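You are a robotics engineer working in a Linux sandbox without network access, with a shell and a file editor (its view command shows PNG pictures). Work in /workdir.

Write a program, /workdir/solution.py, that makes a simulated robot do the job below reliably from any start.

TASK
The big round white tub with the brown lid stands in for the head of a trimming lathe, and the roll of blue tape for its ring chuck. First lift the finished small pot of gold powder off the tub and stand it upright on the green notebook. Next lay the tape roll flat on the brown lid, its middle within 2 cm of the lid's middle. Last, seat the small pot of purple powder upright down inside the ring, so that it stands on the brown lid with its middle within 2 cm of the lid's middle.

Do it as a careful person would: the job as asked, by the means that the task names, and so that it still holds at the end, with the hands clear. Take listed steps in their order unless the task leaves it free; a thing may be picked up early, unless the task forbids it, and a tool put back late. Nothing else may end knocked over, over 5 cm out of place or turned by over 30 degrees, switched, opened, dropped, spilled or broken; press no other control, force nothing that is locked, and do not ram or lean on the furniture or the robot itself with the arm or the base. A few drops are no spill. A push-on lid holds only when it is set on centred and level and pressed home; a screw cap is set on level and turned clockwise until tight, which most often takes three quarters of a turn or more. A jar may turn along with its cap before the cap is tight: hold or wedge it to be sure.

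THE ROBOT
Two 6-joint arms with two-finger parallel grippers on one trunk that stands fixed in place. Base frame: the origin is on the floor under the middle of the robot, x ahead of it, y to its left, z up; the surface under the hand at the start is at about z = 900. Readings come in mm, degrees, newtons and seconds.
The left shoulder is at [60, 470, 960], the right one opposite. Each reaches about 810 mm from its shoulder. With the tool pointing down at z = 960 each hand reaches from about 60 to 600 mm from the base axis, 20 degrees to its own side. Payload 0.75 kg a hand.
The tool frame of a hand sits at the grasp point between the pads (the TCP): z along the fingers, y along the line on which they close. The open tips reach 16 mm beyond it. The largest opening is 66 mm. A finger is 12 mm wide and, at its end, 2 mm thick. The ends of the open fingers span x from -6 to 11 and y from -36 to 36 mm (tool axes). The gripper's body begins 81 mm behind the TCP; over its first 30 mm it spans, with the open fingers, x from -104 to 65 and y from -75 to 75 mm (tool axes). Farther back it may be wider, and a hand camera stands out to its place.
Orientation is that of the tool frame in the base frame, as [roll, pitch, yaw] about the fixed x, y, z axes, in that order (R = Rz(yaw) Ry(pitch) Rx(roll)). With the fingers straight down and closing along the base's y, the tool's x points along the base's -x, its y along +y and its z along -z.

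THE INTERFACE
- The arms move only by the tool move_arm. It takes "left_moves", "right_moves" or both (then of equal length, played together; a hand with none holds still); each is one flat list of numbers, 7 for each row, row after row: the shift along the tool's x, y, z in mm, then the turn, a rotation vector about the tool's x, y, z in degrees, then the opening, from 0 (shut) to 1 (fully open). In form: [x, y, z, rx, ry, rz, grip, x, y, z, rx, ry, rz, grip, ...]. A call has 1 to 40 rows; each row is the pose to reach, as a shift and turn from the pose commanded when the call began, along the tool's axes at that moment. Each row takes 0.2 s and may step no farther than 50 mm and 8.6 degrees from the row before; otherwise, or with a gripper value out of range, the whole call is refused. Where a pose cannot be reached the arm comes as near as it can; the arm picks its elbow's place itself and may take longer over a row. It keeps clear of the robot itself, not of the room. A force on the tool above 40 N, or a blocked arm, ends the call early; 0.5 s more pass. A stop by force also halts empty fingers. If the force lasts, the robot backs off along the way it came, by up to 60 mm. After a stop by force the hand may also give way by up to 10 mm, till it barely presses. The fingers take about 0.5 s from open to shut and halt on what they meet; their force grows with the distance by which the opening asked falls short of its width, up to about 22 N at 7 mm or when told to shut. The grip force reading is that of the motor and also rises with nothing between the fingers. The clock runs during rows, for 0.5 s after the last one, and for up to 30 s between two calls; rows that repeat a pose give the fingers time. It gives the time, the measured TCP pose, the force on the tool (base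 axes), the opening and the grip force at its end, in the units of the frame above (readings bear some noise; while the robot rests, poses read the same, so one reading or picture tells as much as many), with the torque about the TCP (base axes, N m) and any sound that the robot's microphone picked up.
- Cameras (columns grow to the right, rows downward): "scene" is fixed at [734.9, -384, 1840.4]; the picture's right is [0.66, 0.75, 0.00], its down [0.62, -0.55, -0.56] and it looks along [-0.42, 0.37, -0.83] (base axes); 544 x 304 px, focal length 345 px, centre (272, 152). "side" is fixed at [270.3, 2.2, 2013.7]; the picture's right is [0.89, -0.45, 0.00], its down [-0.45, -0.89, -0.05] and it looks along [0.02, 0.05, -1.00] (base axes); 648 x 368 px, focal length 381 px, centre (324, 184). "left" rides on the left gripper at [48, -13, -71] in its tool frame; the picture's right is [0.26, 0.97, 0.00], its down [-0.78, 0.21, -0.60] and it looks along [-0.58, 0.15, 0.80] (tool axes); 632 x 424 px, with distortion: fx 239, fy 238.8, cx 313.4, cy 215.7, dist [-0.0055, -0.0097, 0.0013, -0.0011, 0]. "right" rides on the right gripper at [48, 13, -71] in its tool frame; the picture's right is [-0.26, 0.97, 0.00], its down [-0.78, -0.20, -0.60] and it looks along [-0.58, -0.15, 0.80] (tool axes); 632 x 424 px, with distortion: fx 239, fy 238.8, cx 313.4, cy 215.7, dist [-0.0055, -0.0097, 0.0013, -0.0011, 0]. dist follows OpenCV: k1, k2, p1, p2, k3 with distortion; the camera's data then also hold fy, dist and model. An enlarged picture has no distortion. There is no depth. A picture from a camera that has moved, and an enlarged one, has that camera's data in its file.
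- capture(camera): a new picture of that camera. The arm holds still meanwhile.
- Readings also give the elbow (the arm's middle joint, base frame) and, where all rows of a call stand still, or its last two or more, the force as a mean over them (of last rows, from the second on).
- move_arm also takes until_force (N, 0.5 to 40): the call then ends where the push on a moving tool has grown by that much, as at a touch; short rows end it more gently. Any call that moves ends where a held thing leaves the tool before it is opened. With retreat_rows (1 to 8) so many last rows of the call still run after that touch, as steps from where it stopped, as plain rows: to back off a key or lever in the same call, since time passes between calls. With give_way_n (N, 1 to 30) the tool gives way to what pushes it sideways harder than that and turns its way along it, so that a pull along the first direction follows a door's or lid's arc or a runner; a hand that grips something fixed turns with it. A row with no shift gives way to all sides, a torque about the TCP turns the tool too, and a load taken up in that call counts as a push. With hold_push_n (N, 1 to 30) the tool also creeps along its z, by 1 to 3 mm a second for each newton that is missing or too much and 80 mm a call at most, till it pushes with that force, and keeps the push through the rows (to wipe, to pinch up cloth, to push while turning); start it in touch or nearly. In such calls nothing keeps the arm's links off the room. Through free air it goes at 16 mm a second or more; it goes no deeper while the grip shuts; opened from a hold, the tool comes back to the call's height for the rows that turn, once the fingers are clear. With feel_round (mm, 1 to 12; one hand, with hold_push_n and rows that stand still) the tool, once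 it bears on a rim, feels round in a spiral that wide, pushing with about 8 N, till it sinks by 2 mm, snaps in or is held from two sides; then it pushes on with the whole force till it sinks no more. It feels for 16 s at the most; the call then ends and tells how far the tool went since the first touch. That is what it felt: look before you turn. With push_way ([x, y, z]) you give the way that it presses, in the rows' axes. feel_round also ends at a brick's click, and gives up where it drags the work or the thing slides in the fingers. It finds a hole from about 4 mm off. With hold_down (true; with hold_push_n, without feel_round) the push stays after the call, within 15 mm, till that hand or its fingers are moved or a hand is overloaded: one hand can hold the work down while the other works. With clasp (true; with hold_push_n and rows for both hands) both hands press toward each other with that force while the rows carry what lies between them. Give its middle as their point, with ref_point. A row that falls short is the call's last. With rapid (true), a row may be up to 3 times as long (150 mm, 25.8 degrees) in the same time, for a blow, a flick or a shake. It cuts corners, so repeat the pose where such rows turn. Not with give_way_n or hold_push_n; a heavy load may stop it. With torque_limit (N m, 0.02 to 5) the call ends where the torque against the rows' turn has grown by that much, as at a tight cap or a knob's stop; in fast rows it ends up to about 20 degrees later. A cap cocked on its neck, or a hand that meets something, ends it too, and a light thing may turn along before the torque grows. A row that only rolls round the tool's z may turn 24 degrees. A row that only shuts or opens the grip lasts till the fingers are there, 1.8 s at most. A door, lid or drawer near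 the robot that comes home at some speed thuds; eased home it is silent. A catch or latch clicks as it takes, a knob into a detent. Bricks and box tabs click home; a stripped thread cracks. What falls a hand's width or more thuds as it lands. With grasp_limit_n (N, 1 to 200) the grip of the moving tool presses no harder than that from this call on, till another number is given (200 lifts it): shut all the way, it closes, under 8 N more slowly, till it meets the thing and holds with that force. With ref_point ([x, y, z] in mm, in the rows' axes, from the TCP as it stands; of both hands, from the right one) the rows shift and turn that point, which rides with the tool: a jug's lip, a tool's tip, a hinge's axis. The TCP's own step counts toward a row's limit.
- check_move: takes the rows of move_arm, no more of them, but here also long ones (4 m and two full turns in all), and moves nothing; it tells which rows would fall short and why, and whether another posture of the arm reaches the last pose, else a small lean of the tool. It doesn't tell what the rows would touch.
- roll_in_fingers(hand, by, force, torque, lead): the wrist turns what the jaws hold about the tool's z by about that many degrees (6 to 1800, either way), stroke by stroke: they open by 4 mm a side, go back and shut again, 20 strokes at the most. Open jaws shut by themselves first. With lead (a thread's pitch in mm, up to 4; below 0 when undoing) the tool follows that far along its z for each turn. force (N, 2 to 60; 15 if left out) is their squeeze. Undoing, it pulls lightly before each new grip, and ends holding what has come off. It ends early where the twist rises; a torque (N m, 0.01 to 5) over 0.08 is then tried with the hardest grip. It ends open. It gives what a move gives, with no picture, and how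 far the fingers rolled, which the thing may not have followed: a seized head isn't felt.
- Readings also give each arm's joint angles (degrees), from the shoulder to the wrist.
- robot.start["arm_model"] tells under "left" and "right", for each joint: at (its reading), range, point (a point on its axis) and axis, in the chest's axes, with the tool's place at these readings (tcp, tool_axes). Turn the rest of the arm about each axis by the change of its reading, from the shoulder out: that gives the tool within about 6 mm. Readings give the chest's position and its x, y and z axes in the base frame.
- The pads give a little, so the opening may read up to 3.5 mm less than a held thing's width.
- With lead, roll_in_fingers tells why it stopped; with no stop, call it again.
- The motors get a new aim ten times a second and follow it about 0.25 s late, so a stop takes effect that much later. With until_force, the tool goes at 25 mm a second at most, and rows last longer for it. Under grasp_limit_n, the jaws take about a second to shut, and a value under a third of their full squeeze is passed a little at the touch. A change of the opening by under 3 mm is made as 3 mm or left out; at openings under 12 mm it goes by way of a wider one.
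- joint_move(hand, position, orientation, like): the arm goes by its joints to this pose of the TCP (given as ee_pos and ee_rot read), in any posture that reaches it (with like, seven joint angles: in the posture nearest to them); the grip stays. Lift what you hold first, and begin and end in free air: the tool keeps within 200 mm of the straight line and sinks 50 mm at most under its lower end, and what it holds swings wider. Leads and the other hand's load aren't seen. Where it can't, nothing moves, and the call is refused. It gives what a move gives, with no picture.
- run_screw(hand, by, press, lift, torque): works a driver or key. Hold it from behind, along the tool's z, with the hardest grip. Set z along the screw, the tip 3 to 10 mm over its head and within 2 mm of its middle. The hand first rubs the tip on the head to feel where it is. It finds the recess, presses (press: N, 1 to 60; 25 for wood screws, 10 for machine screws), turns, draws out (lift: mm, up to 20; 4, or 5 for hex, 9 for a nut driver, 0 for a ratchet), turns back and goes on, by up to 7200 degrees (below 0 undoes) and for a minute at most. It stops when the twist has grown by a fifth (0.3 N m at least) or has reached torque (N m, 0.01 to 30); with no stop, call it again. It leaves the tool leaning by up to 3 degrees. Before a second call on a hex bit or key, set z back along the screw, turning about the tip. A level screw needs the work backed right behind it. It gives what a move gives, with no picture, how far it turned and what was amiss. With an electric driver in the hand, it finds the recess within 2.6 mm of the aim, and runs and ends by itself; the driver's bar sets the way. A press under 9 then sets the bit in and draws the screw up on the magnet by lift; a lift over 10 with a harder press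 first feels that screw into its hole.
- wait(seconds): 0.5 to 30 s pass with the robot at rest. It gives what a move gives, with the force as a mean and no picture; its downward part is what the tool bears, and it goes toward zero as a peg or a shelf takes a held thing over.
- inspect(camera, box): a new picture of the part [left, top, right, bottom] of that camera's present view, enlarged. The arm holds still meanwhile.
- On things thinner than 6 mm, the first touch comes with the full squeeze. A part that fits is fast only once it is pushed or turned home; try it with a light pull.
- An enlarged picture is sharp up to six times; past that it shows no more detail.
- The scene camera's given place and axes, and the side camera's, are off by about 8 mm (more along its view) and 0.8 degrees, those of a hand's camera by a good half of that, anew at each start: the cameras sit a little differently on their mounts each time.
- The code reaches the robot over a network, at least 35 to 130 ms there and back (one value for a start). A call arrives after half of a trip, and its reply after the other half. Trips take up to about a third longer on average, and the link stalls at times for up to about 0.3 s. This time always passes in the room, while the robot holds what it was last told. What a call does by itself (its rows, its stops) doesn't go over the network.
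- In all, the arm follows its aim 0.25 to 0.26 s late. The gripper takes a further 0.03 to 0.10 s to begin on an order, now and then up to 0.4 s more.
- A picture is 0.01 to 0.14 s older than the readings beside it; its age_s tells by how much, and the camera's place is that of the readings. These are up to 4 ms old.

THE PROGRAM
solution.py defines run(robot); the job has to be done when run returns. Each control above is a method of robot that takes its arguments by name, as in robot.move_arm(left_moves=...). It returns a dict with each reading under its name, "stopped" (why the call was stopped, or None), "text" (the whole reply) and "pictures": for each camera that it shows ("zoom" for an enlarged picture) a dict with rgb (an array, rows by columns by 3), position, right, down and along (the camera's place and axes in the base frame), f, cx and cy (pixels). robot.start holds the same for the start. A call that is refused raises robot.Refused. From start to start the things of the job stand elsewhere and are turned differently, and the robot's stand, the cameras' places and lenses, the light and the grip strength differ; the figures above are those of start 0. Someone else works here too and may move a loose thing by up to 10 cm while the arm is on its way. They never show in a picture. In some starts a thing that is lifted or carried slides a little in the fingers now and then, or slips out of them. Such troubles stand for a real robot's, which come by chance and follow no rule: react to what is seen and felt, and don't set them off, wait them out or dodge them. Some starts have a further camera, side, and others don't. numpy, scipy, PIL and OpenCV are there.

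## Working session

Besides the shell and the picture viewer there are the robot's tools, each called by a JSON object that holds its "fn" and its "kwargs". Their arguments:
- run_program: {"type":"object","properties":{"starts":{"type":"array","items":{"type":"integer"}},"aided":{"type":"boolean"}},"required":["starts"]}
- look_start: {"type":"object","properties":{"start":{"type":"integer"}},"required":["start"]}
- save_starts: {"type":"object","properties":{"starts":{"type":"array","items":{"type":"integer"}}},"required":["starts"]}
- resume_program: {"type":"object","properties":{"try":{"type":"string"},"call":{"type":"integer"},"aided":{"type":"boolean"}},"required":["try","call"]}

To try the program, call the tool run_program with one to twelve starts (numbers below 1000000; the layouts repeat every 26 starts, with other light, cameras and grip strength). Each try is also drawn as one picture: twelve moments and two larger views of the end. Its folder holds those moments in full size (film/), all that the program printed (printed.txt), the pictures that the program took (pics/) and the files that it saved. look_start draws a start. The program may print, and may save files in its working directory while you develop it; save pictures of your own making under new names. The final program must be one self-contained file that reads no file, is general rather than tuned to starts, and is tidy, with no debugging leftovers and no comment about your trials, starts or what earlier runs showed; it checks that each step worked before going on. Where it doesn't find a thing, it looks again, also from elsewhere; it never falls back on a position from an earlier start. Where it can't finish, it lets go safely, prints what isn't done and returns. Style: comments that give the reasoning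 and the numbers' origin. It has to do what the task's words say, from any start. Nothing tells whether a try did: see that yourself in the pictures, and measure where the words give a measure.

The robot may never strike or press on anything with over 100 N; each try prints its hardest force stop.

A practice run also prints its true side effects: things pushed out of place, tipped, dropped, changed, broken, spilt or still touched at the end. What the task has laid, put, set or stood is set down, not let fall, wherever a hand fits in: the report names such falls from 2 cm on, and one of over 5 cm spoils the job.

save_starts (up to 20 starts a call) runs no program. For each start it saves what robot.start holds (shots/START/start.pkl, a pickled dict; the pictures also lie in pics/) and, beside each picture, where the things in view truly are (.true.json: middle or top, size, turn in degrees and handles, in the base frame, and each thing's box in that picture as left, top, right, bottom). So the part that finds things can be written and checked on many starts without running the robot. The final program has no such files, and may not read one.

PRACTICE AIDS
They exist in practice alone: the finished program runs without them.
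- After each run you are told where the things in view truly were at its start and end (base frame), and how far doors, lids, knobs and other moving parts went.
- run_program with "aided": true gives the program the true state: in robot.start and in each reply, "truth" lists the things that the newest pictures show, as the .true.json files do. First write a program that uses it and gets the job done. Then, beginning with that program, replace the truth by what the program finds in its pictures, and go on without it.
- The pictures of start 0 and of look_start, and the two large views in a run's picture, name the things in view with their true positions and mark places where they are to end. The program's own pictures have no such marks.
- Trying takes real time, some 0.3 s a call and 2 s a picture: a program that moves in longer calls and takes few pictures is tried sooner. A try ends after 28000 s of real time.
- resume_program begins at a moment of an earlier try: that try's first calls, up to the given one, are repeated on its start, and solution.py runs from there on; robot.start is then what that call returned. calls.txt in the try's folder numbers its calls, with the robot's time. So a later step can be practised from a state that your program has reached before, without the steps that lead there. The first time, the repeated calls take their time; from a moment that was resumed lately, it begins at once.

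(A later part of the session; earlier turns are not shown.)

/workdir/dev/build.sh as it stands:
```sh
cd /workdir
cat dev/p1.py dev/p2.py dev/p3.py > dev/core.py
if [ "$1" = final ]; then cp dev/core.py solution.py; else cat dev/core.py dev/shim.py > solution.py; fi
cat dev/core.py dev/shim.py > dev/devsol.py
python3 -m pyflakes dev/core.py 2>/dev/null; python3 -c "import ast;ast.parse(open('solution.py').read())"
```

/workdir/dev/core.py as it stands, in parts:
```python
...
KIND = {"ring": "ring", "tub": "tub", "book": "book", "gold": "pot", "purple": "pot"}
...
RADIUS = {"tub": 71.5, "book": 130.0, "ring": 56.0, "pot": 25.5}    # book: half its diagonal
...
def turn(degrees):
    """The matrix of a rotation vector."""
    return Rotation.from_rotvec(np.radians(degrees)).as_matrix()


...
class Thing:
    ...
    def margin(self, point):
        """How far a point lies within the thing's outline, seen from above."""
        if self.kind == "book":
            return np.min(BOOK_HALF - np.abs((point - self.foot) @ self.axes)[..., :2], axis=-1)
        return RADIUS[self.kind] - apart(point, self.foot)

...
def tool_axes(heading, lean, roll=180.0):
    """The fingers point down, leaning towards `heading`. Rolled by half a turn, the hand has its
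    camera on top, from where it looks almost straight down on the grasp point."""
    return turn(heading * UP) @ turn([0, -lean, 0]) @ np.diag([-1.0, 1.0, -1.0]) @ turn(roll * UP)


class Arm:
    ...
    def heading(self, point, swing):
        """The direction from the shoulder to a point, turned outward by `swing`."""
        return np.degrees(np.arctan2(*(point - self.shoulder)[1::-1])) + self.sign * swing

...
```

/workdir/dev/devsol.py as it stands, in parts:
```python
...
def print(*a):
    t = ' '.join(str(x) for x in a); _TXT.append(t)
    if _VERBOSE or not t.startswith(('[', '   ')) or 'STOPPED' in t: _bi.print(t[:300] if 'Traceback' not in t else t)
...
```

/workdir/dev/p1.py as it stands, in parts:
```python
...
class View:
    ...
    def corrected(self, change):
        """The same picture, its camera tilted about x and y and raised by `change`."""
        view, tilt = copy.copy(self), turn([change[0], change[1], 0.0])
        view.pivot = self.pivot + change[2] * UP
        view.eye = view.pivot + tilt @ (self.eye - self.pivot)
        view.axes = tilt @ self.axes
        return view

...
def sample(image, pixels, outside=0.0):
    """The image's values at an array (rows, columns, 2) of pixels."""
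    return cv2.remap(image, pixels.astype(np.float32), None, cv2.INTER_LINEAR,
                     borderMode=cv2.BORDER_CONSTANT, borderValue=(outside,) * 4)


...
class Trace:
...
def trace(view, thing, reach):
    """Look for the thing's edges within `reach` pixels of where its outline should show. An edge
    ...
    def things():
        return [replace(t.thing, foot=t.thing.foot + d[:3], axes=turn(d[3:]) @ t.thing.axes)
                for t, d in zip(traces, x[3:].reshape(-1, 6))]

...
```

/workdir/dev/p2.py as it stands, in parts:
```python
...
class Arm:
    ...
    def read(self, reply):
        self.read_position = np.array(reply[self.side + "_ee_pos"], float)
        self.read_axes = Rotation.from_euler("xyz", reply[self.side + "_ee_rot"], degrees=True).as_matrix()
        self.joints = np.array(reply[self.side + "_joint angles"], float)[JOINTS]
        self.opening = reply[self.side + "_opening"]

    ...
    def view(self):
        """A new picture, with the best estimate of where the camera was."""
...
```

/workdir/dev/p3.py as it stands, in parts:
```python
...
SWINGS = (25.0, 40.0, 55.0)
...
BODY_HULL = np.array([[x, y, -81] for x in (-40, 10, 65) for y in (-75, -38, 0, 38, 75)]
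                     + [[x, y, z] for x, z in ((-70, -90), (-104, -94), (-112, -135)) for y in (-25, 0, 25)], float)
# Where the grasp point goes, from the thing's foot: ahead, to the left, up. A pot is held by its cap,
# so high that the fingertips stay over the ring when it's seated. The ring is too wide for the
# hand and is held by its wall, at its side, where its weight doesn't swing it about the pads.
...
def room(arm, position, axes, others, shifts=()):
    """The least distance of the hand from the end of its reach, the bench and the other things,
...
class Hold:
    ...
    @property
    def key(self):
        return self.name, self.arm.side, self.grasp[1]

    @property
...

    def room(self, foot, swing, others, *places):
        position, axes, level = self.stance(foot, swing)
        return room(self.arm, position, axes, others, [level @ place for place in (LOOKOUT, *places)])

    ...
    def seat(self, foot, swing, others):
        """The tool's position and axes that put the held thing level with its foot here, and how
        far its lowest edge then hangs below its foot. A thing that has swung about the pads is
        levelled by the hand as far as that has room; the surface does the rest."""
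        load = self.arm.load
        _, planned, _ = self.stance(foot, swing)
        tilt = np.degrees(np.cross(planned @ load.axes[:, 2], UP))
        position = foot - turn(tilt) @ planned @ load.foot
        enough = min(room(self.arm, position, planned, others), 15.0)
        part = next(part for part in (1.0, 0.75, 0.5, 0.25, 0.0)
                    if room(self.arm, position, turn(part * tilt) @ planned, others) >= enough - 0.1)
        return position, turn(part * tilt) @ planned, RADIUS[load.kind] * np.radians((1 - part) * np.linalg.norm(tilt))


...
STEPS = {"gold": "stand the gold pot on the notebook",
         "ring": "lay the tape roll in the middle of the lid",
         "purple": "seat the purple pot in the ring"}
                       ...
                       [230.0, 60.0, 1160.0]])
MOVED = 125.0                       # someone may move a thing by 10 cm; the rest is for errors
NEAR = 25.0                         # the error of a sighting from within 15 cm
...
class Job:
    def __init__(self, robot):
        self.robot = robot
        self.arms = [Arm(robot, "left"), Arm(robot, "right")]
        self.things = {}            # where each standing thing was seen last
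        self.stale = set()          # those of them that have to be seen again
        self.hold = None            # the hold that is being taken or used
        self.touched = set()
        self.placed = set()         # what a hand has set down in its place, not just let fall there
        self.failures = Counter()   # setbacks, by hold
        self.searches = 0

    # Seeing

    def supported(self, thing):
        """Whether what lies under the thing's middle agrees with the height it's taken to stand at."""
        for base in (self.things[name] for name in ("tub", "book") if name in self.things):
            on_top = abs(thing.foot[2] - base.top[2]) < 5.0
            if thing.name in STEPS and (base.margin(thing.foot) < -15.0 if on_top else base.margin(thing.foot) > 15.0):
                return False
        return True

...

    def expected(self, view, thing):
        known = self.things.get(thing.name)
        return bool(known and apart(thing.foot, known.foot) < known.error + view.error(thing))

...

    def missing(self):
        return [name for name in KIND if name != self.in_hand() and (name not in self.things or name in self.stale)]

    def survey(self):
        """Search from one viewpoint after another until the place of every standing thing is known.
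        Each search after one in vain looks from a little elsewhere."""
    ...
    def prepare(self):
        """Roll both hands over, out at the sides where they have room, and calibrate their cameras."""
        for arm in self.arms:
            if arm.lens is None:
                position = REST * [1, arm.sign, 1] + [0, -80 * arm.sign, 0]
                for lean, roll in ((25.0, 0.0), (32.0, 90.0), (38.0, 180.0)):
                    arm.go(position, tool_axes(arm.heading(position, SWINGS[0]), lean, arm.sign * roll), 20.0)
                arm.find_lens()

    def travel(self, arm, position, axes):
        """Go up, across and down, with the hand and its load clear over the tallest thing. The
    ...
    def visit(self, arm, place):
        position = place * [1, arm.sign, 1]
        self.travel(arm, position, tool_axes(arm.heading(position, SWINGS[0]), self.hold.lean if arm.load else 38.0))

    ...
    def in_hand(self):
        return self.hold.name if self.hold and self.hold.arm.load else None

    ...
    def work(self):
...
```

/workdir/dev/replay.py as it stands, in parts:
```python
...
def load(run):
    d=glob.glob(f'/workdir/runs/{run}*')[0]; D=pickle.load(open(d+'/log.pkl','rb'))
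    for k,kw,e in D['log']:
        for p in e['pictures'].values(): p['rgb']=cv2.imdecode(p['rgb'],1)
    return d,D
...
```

```bash
cd /workdir && sed -n 261,490p dev/p3.py; cat dev/shim.py; cat dev/ed.py
```

```text
    def visit(self, arm, place):
        position = place * [1, arm.sign, 1]
        self.travel(arm, position, tool_axes(arm.heading(position, SWINGS[0]), self.hold.lean if arm.load else 38.0))

    def clear_way(self, arm=None):
        """Send any hand but this one to its own side, unless it's there."""
        for other in self.arms:
            if other is not arm and other.sign * other.position[1] < REST[1] - 100.0:
                self.visit(other, REST)

    # The steps

    def in_hand(self):
        return self.hold.name if self.hold and self.hold.arm.load else None

    def goal(self, name):
        """Where this thing's foot belongs."""
        base = self.things[BASES[name][0]]
        return base.foot if base.kind == "ring" else base.top

    def neighbours(self, name, foot):
        """The things that a hand has to keep clear of while it holds this one with its foot here."""
        return [other for other in self.things.values() if other.name != name and other.top[2] > foot[2] + 5.0
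                and not (other.kind == "ring" and other.margin(foot) > RADIUS["ring"] - RING_BORE)]

    def done(self, name):
        """Whether the thing was set down, and last seen, where it belongs. The task allows 20 mm;
        the ring gets less, since the pot has to go where the ring is."""
        if name not in self.placed or not all(needed in self.things for needed in (name, *BASES[name])):
            return False
        foot, base = self.things[name].foot, self.things[BASES[name][-1]]
        if abs(foot[2] - base.top[2]) > 5.0:
            return False
        if name == "gold":
            return base.margin(foot) > RADIUS["pot"] + 5.0
        if name == "ring":
            return apart(foot, base.foot) < (17.0 if "purple" in self.touched else 11.0)
        return apart(foot, base.foot) < 17.0 and apart(foot, self.things["ring"].foot) < RING_BORE - 22.0

    def remaining(self):
        return [name for name in STEPS if not self.done(name)]

    def choose_hold(self, name):
        """The hand, grasp and lean with most room at both ends of the way, and the swing to take it
        with. Steep fingers are preferred, and the side of the ring that has the camera outside it.
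        A hold that has failed makes way for others."""
        foot, goal, options = self.things[name].foot, self.goal(name), []
        for arm, grasp, lean in product(self.arms, GRASPS[KIND[name]], LEANS):
            hold = Hold(name, arm, grasp, lean)
            taking, swing = hold.best_swing(foot, self.neighbours(name, foot))
            setting, _ = hold.best_swing(goal, self.neighbours(name, goal), hold.peek)
            score = (min(taking, setting) + 0.2 * max(taking, setting) - 0.2 * lean
                     + 3.0 * (np.sign(grasp[1]) * arm.sign - self.failures[hold.key]))
            options.append((min(taking, setting) > LEAST_ROOM, score, hold, swing))
        return max(options, key=lambda option: option[:2])[2:]

    def take(self, name):
        """Close in on the thing in stages, looking at each, and grip it."""
        hold, swing = self.choose_hold(name)
        self.hold, arm, kind = hold, hold.arm, KIND[name]

        def stance():
            return hold.stance(self.things[name].foot, swing)

        def cramped():
            foot = self.things[name].foot
            return hold.room(foot, swing, self.neighbours(name, foot)) < LEAST_ROOM

        # Places seen from afar may be some cm off, so a lack of room is checked from higher up.
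        self.clear_way(arm)
        position, axes, level = stance()
        self.travel(arm, position + level @ LOOKOUT + 100.0 * cramped() * UP, axes)
        self.watch(arm, name, 45.0)
        if self.done(name):
            return
        if cramped():
            raise Setback(f"the {arm.side} hand has no room at the {TITLE[name]}")
        arm.grip = OPENING[kind] / FULL_OPENING
        position, axes, _ = stance()
        arm.go(position + HOVER, axes, 3.0)
        self.watch(arm, name, 20.0)
        # The fingers pass the thing with 7 mm to spare. They come straight down, so that an error
        # in the hand's heading takes none of that.
        position, axes, _ = stance()
        arm.go(position + HOVER, axes, 3.0)
        arm.go(position, axes, 2.0)
        self.watch(arm, name, 10.0)
        arm.go(*stance()[:2], 2.0)
        arm.set_opening(0.0)
        self.touched.add(name)
        self.placed.discard(name)
        low, high = HELD_WIDTH[kind]
        if not low < arm.opening < high:
            raise Setback(f"the fingers closed to {arm.opening:.0f} mm, which isn't the {TITLE[name]}")
        thing = self.things.pop(name)
        arm.carry(thing)
        arm.load.foot[1] = hold.grasp[1]            # closing has centred it between the pads
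        arm.width, hold.source = arm.opening, thing.foot

    def put(self):
        """Carry the held thing to its place, see that it will land right, set it down and look at it."""
        hold = self.hold
        arm, name, base = hold.arm, hold.name, BASES[hold.name][0]
        others = self.neighbours(name, self.goal(name))
        _, swing = hold.best_swing(self.goal(name), others, hold.peek)
        self.clear_way(arm)
        position, axes, level = hold.stance(self.goal(name), swing)
        self.travel(arm, position + level @ hold.peek, axes)
        self.watch(arm, base, 45.0)
        if hold.room(self.goal(name), swing, self.neighbours(name, self.goal(name))) < LEAST_ROOM:
            raise Setback(f"the {arm.side} hand has no room at the {TITLE[base]}")
        # Hover 18 mm over the base until a picture from there finds the load right over its place.
        above = self.things[base].top[2] - self.goal(name)[2] + 18.0
        for _ in range(4):
            position, axes, droop = hold.seat(self.goal(name), swing, others)
            arm.go(position + (above + droop) * UP, axes, 2.5)
            self.watch(arm, base, 25.0, may_hide=True)
            if apart(arm.position, hold.seat(self.goal(name), swing, others)[0]) < 4.0:
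                break
        else:
            raise Setback(f"the {TITLE[name]} doesn't come to rest over its place")
        self.set_down(self.goal(name), swing)
        self.placed.add(name)
        if name == "purple":                        # at the end, everything has to be seen once more
            self.stale = set(self.things)
        self.watch(arm, name, MOVED)

    def put_back(self):
        """Set the held thing down where it came from; that also stands it level for a new grip."""
        hold, foot = self.hold, self.hold.source
        for base in (self.things[name] for name in ("tub", "book") if name in self.things):
            if abs(foot[2] - base.top[2]) < 5.0 and base.margin(foot) < RADIUS[KIND[hold.name]]:
                foot = base.top                     # the base is no longer under that place
        _, swing = hold.best_swing(foot, self.neighbours(hold.name, foot))
        position, axes, _ = hold.stance(foot, swing)
        self.clear_way(hold.arm)
        self.travel(hold.arm, position + HOVER, axes)
        self.look(hold.arm)
        self.set_down(foot, swing)

    def set_down(self, foot, swing):
        """Lower the held thing till it stands, let go and draw back."""
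        hold, arm = self.hold, self.hold.arm
        others = self.neighbours(hold.name, foot)
        position, axes, _ = hold.seat(foot, swing, others)
        arm.go(position + 6.0 * UP, axes, 2.5)
        self.look(arm)
        # The joints give by about a mm for 2 N, so aiming 2 mm too low presses only lightly.
        position, axes, _ = hold.seat(foot, swing, others)
        arm.step(position - 2.0 * UP, axes, 3.0)
        if arm.position[2] > position[2] + 8.0:
            raise Setback(f"the {TITLE[hold.name]} doesn't go down to its place")
        self.things[hold.name] = Thing(hold.name, np.array([*arm.carried.foot[:2], foot[2]]))
        self.let_go(arm)

    def let_go(self, arm):
        """Open the fingers and draw them straight up, then back to where their camera shows the place."""
        arm.load = None
        if arm.grip == 0.0:
            arm.set_opening(min(arm.opening + 24.0, FULL_OPENING))
        position, axes = arm.position, arm.axes
        arm.go(arm.in_reach(position + HOVER, axes), axes, 15.0, 10.0)
        arm.grip = 1.0
        back = LOOKOUT[0] * unit(axes[:, 2] * [1, 1, 0])
        arm.go(arm.in_reach(position + back + LOOKOUT[2] * UP, axes), axes, 15.0)

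    def recover(self):
        """After a setback: free a hand that is down among the things, and give up a grip that keeps
        failing."""
        if not self.hold:
            return
        hold, arm = self.hold, self.hold.arm
        self.failures[hold.key] += 1
        hold.setbacks += 1
        arm.doubt = arm.doubt + FIRST_DOUBT / 4     # a wrong idea of its pose may have been to blame
        if arm.load and not arm.holding:
            arm.load = None
            arm.set_opening(FULL_OPENING)
            self.robot.wait(seconds=2.0)            # let the fallen thing come to rest
        if arm.load and hold.setbacks > 2:
            self.put_back()
        elif not arm.load and arm.position[2] < TABLE + HEIGHT["tub"] + LOOKOUT[2]:
            self.let_go(arm)

    def attempt(self, action):
        """Whether the action went through without a setback."""
        try:
            action()
        except (Setback, self.robot.Refused) as setback:
            print(f"Setback: {setback}.")
            return False
        return True

    def advance(self):
        """Take stock, and do the first step that isn't done, if there is one."""
        if not self.in_hand():
            self.hold = None
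        self.prepare()
        self.survey()
        if not self.in_hand() and self.remaining():
            self.take(self.remaining()[0])
        if self.in_hand():
            self.put()

    def work(self):
        for _ in range(ROUNDS):
            if self.searches == SEARCHES or not (self.remaining() or self.missing()):
                break
            if not self.attempt(self.advance):
                self.attempt(self.recover)
        # Finished or not, end with the hands empty and out of the way.
        for _ in range(3):
            if self.in_hand() and not self.attempt(self.put_back):
                self.attempt(self.recover)
        self.attempt(self.clear_way)


def run(robot):
    job = Job(robot)
    job.work()
    for name in job.remaining():
        print(f"Not done: {STEPS[name]}.")
    if job.in_hand():
        print(f"The {TITLE[job.in_hand()]} is still in the hand: there was no safe way to set it down.")
    if not job.remaining():
        print("Done.")


# ======================= DEV SHIM (not in the final program) =======================
import pickle as _pk, traceback as _tb
np.set_printoptions(precision=1, suppress=True, linewidth=220)
_LOG = []; _TXT = []
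import builtins as _bi
def print(*a):
    t = ' '.join(str(x) for x in a); _TXT.append(t)
    if _VERBOSE or not t.startswith(('[', '   ')) or 'STOPPED' in t: _bi.print(t[:300] if 'Traceback' not in t else t)
_VERBOSE = False
class _Rec:
    def __init__(s, r): s._r = r; s.start = r.start; s.Refused = r.Refused; s.n = 0; s.clock = 0; s.truth = r.start.get('truth'); s.npic = 0
    def __getattr__(s, k):
        f = getattr(s._r, k)
        def g(**kw):
            r = f(**kw); s.n += 1; s.clock = r.get('clock', s.clock); s.truth = r.get('truth') or s.truth
            e = {a: b for a, b in r.items() if a != 'pictures'}
            e['pictures'] = {c: {**p, 'rgb': cv2.imencode('.png', p['rgb'])[1]} for c, p in (r.get('pictures') or {}).items()}
            s.npic += k == 'capture'
            _LOG.append((k, kw, e))
            if r.get('stopped'): print(f'   [{s.n}] STOPPED', r['stopped'])
            return r
        return g
def _true(T):
    o = {}
    for t in T or []:
        n = {'notebook': 'book', 'masking tape': 'ring', 'shea butter tub': 'tub', 'small mica jar': 'pot'}.get(t['name'])
        if n: o.setdefault(n, []).append((np.array([*t['centre'][:2], t['foot_top_z'][0]]), t.get('tilt', 0)))
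    return o
_look, _go, _ch, _fl, _so = Job.look, Arm.go, Job.choose_hold, Arm.find_lens, Arm.set_opening
_HOOK = None
def look(s, arm, watched=None):
    r = s.robot; seen = _look(s, arm, watched); T = _true(r.truth)
    txt = ''
    for n in KIND:
        if n in seen:
            t = arm.carried if arm.load and arm.load.name == n else s.things[n]
            txt += f' {n}{"*" if t.held else ""}'
            c = T.get(KIND[n])
            if c:
                f, tilt = min(c, key=lambda e: np.linalg.norm(e[0] - t.foot)); d = t.foot - f
                txt += f'({d[0]:.0f},{d[1]:.0f}' + (f',{d[2]:.0f};t{tilt:.0f})' if t.held or abs(d[2]) > 2 or tilt > 2 else ')')
            else: txt += f'[{t.foot[0]:.0f},{t.foot[1]:.0f},{t.foot[2]:.0f}]'
    print(f'[{r.n}|p{r.npic}] {r.clock:.0f}s look {arm.side[0]} {arm.position} tw{turn_of(arm.twist)} rise {arm.rise:.1f} sd{np.sqrt(np.diag(arm.doubt))}' + txt
          + (f' load{arm.load.foot} tilt {np.degrees(np.arccos(min(1, arm.carried.axes[2, 2]))):.1f} w{arm.opening}' if arm.load else ''))
    if _HOOK: _HOOK(s, arm, seen)
    return seen
def go(s, p, R, within=8.0, pace=25.0):
    n = s.robot.n
    try: _go(s, p, R, within, pace)
    finally:
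        if s.robot.n - n > 3: print(f'   [{s.robot.n}] go {s.side[0]} {p} n={s.robot.n - n} err{s.position - p} rot{turn_of(R @ s.axes.T)} q{s.joints}')
def ch(s, name):
    h, sw = _ch(s, name); print(f'   plan {name}: {h.arm.side} {h.grasp} lean {h.lean} swing {sw}'); return h, sw
def fl(s): _fl(s); print('   lens', s.side, s.lens - s.mount)
def so(s, o): _so(s, o); print(f'   [{s.robot.n}] grip {o:.0f} -> {s.opening} at {s.position}')
Job.look, Arm.go, Job.choose_hold, Arm.find_lens, Arm.set_opening = look, go, ch, fl, so
_run = run
def run(robot):
    r = _Rec(robot)
    try: _run(r)
    except Exception: print(_tb.format_exc())
    finally:
        print('calls', r.n, 'pics', r.npic, 'clock', r.clock)
        if not getattr(robot, '_replay', False): _pk.dump(dict(start=robot.start, log=_LOG), open('log.pkl', 'wb')); open('trace.txt', 'w').write('\n'.join(_TXT) + '\n')
def sub(f,a,b):
    f='/workdir/dev/'+f; s=open(f).read(); assert s.count(a)==1,(a,s.count(a)); open(f,'w').write(s.replace(a,b))
def between(f,a,b,new):
    f='/workdir/dev/'+f; s=open(f).read(); i=s.index(a); j=s.index(b,i) if b else len(s); open(f,'w').write(s[:i]+new+s[j:])
```

```bash
cd /workdir && cat > /tmp/e.py <<'EOF'
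import sys; sys.path.insert(0,'/workdir/dev'); from ed import *
sub('p3.py','''        self.touched = set()
''','''        self.touched = set()        # what the fingers have closed on, and so may be anywhere now
''')
sub('p3.py','''        self.searches = 0

''','''        self.searches = 0           # searches of the whole bench that were in vain

''')
sub('p3.py','''    def key(self):
        return self.name''','''    def key(self):
        """What failures are counted by: the thing, the hand and the side that it takes."""
        return self.name''')
sub('p3.py','''    def room(self, foot, swing, others, *places):
        position''','''    def room(self, foot, swing, others, *places):
        """The hand's room at a thing with its foot here, and at these places near it."""
        position''')
sub('p3.py','''    def expected(self, view, thing):
''','''    def expected(self, view, thing):
        """Whether a sighting agrees with the last one, within the errors of both."""
''')
sub('p3.py','''    def missing(self):
        return [name for name in KIND if name != self.in_hand() and (name not in self.things or name in self.stale)]
''','''    def missing(self):
        """The standing things that have to be looked for."""
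        known = set(self.things) - self.stale
        return [name for name in KIND if name not in known and name != self.in_hand()]
''')
sub('p3.py','''    def visit(self, arm, place):
        position = place * [1, arm.sign, 1]
        self.travel(arm, position, tool_axes(arm.heading(position, SWINGS[0]), self.hold.lean if arm.load else 38.0))
''','''    def visit(self, arm, place):
        """Go to a place given for the left hand. A loaded hand keeps its lean, so its load stays level."""
        position = place * [1, arm.sign, 1]
        lean = self.hold.lean if arm.load else LOOKING_LEAN
        self.travel(arm, position, tool_axes(arm.heading(position, SWINGS[0]), lean))
''')
sub('p3.py','''(32.0, 90.0), (38.0, 180.0)):''','''(32.0, 90.0), (LOOKING_LEAN, 180.0)):''')
sub('p3.py','''MOVED = 125.0 ''','''LOOKING_LEAN = 38.0                 # the camera, which sits at 37 degrees to the fingers, looks down
MOVED = 125.0 ''')
sub('p3.py','''    def in_hand(self):
''','''    def in_hand(self):
        """The name of the held thing, or None."""
''')
sub('p3.py','''    def work(self):
''','''    def work(self):
        """Go on until all steps are seen to be done, or until there is no hope of that."""
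''')
sub('p3.py','''            if thing.name in STEPS and (base.margin(thing.foot) < -15.0 if on_top else base.margin(thing.foot) > 15.0):
                return False
''','''            margin = base.margin(thing.foot)
            if thing.name in STEPS and (margin < -15.0 if on_top else margin > 15.0):
                return False
''')
sub('p3.py','''        return position, turn(part * tilt) @ planned, RADIUS[load.kind] * np.radians((1 - part) * np.linalg.norm(tilt))
''','''        droop = RADIUS[load.kind] * np.radians((1 - part) * np.linalg.norm(tilt))
        return position, turn(part * tilt) @ planned, droop
''')
sub('p3.py','''                     + [[x, y, z] for x, z in ((-70, -90), (-104, -94), (-112, -135)) for y in (-25, 0, 25)], float)
''','''                     + [[x, y, z] for x, z in ((-70, -90), (-104, -94), (-112, -135))
                        for y in (-25, 0, 25)], float)
''')
EOF
python3 /tmp/e.py && sh dev/build.sh && awk 'length>110 {print FILENAME":"FNR": "length": "$0}' dev/core.py
```

```text
dev/core.py:314: 111:             rows[:, 3 + 6 * k:9 + 6 * k] = np.hstack([slope, np.radians(np.cross(points - thing.foot, slope))])
dev/core.py:333: 114:     return trace(view.corrected(change), thing, 1.5), float(np.sqrt(change @ np.linalg.solve(view.doubt, change)))
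dev/core.py:415: 114:     return float(np.sum(glass * view.colour[colour]) * (np.linalg.norm(pot.foot - view.eye) / view.focal[0]) ** 2)
dev/core.py:508: 115:         return replace(self.load, foot=self.position + self.axes @ self.load.foot, axes=self.axes @ self.load.axes)
dev/core.py:566: 113:             score = np.sum(sample(light, pixels + gap * normals) - sample(light, pixels - gap * normals), axis=1)
dev/core.py:803: 113:         return gold and not purple and not ("ring" in self.things and self.things["ring"].margin(pot.foot) > 0.0)
```

```bash
cd /workdir && cat > /tmp/e.py <<'EOF'
import sys; sys.path.insert(0,'/workdir/dev'); from ed import *
sub('p1.py','''            rows[:, 3 + 6 * k:9 + 6 * k] = np.hstack([slope, np.radians(np.cross(points - thing.foot, slope))])
''','''            rows[:, 3 + 6 * k:6 + 6 * k] = slope
            rows[:, 6 + 6 * k:9 + 6 * k] = np.radians(np.cross(points - thing.foot, slope))
''')
sub('p1.py','''    return trace(view.corrected(change), thing, 1.5), float(np.sqrt(change @ np.linalg.solve(view.doubt, change)))
''','''    strain = np.sqrt(change @ np.linalg.solve(view.doubt, change))
    return trace(view.corrected(change), thing, 1.5), strain
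''')
sub('p1.py','''    return float(np.sum(glass * view.colour[colour]) * (np.linalg.norm(pot.foot - view.eye) / view.focal[0]) ** 2)
''','''    pixel = np.linalg.norm(pot.foot - view.eye) / view.focal[0]
    return np.sum(glass * view.colour[colour]) * pixel ** 2
''')
sub('p2.py','''        return replace(self.load, foot=self.position + self.axes @ self.load.foot, axes=self.axes @ self.load.axes)
''','''        return replace(self.load, foot=self.position + self.axes @ self.load.foot,
                       axes=self.axes @ self.load.axes)
''')
sub('p2.py','''            score = np.sum(sample(light, pixels + gap * normals) - sample(light, pixels - gap * normals), axis=1)
            shift = shifts[np.argmax(score)]
''','''            contrast = sample(light, pixels + gap * normals) - sample(light, pixels - gap * normals)
            shift = shifts[np.argmax(contrast.sum(axis=1))]
''')
sub('p3.py','''        return gold and not purple and not ("ring" in self.things and self.things["ring"].margin(pot.foot) > 0.0)
''','''        in_ring = "ring" in self.things and self.things["ring"].margin(pot.foot) > 0.0
        return gold and not purple and not in_ring
''')
EOF
python3 /tmp/e.py && sh dev/build.sh && awk 'length>110 {print FILENAME":"FNR": "length": "$0}' dev/core.py; python3 - <<'EOF'
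import ast,re,collections
src=open('/workdir/dev/core.py').read()
t=ast.parse(src)
names=[]
for n in ast.walk(t):
    if isinstance(n,(ast.FunctionDef,ast.ClassDef)): names.append(n.name)
    if isinstance(n,ast.Name) and isinstance(n.ctx,ast.Store): names.append(n.id)
    if isinstance(n,ast.Attribute) and isinstance(n.ctx,ast.Store): names.append(n.attr)
    if isinstance(n,ast.alias): names.append(n.asname or n.name)
    if isinstance(n,ast.arg): names.append(n.arg)
loads=collections.Counter()
for n in ast.walk(t):
    if isinstance(n,ast.Name) and isinstance(n.ctx,ast.Load): loads[n.id]+=1
    if isinstance(n,ast.Attribute) and isinstance(n.ctx,ast.Load): loads[n.attr]+=1
print('never loaded:',sorted(set(x for x in names if not loads[x])))
EOF
```

```text
never loaded: ['_', '__init__', 'run']
```

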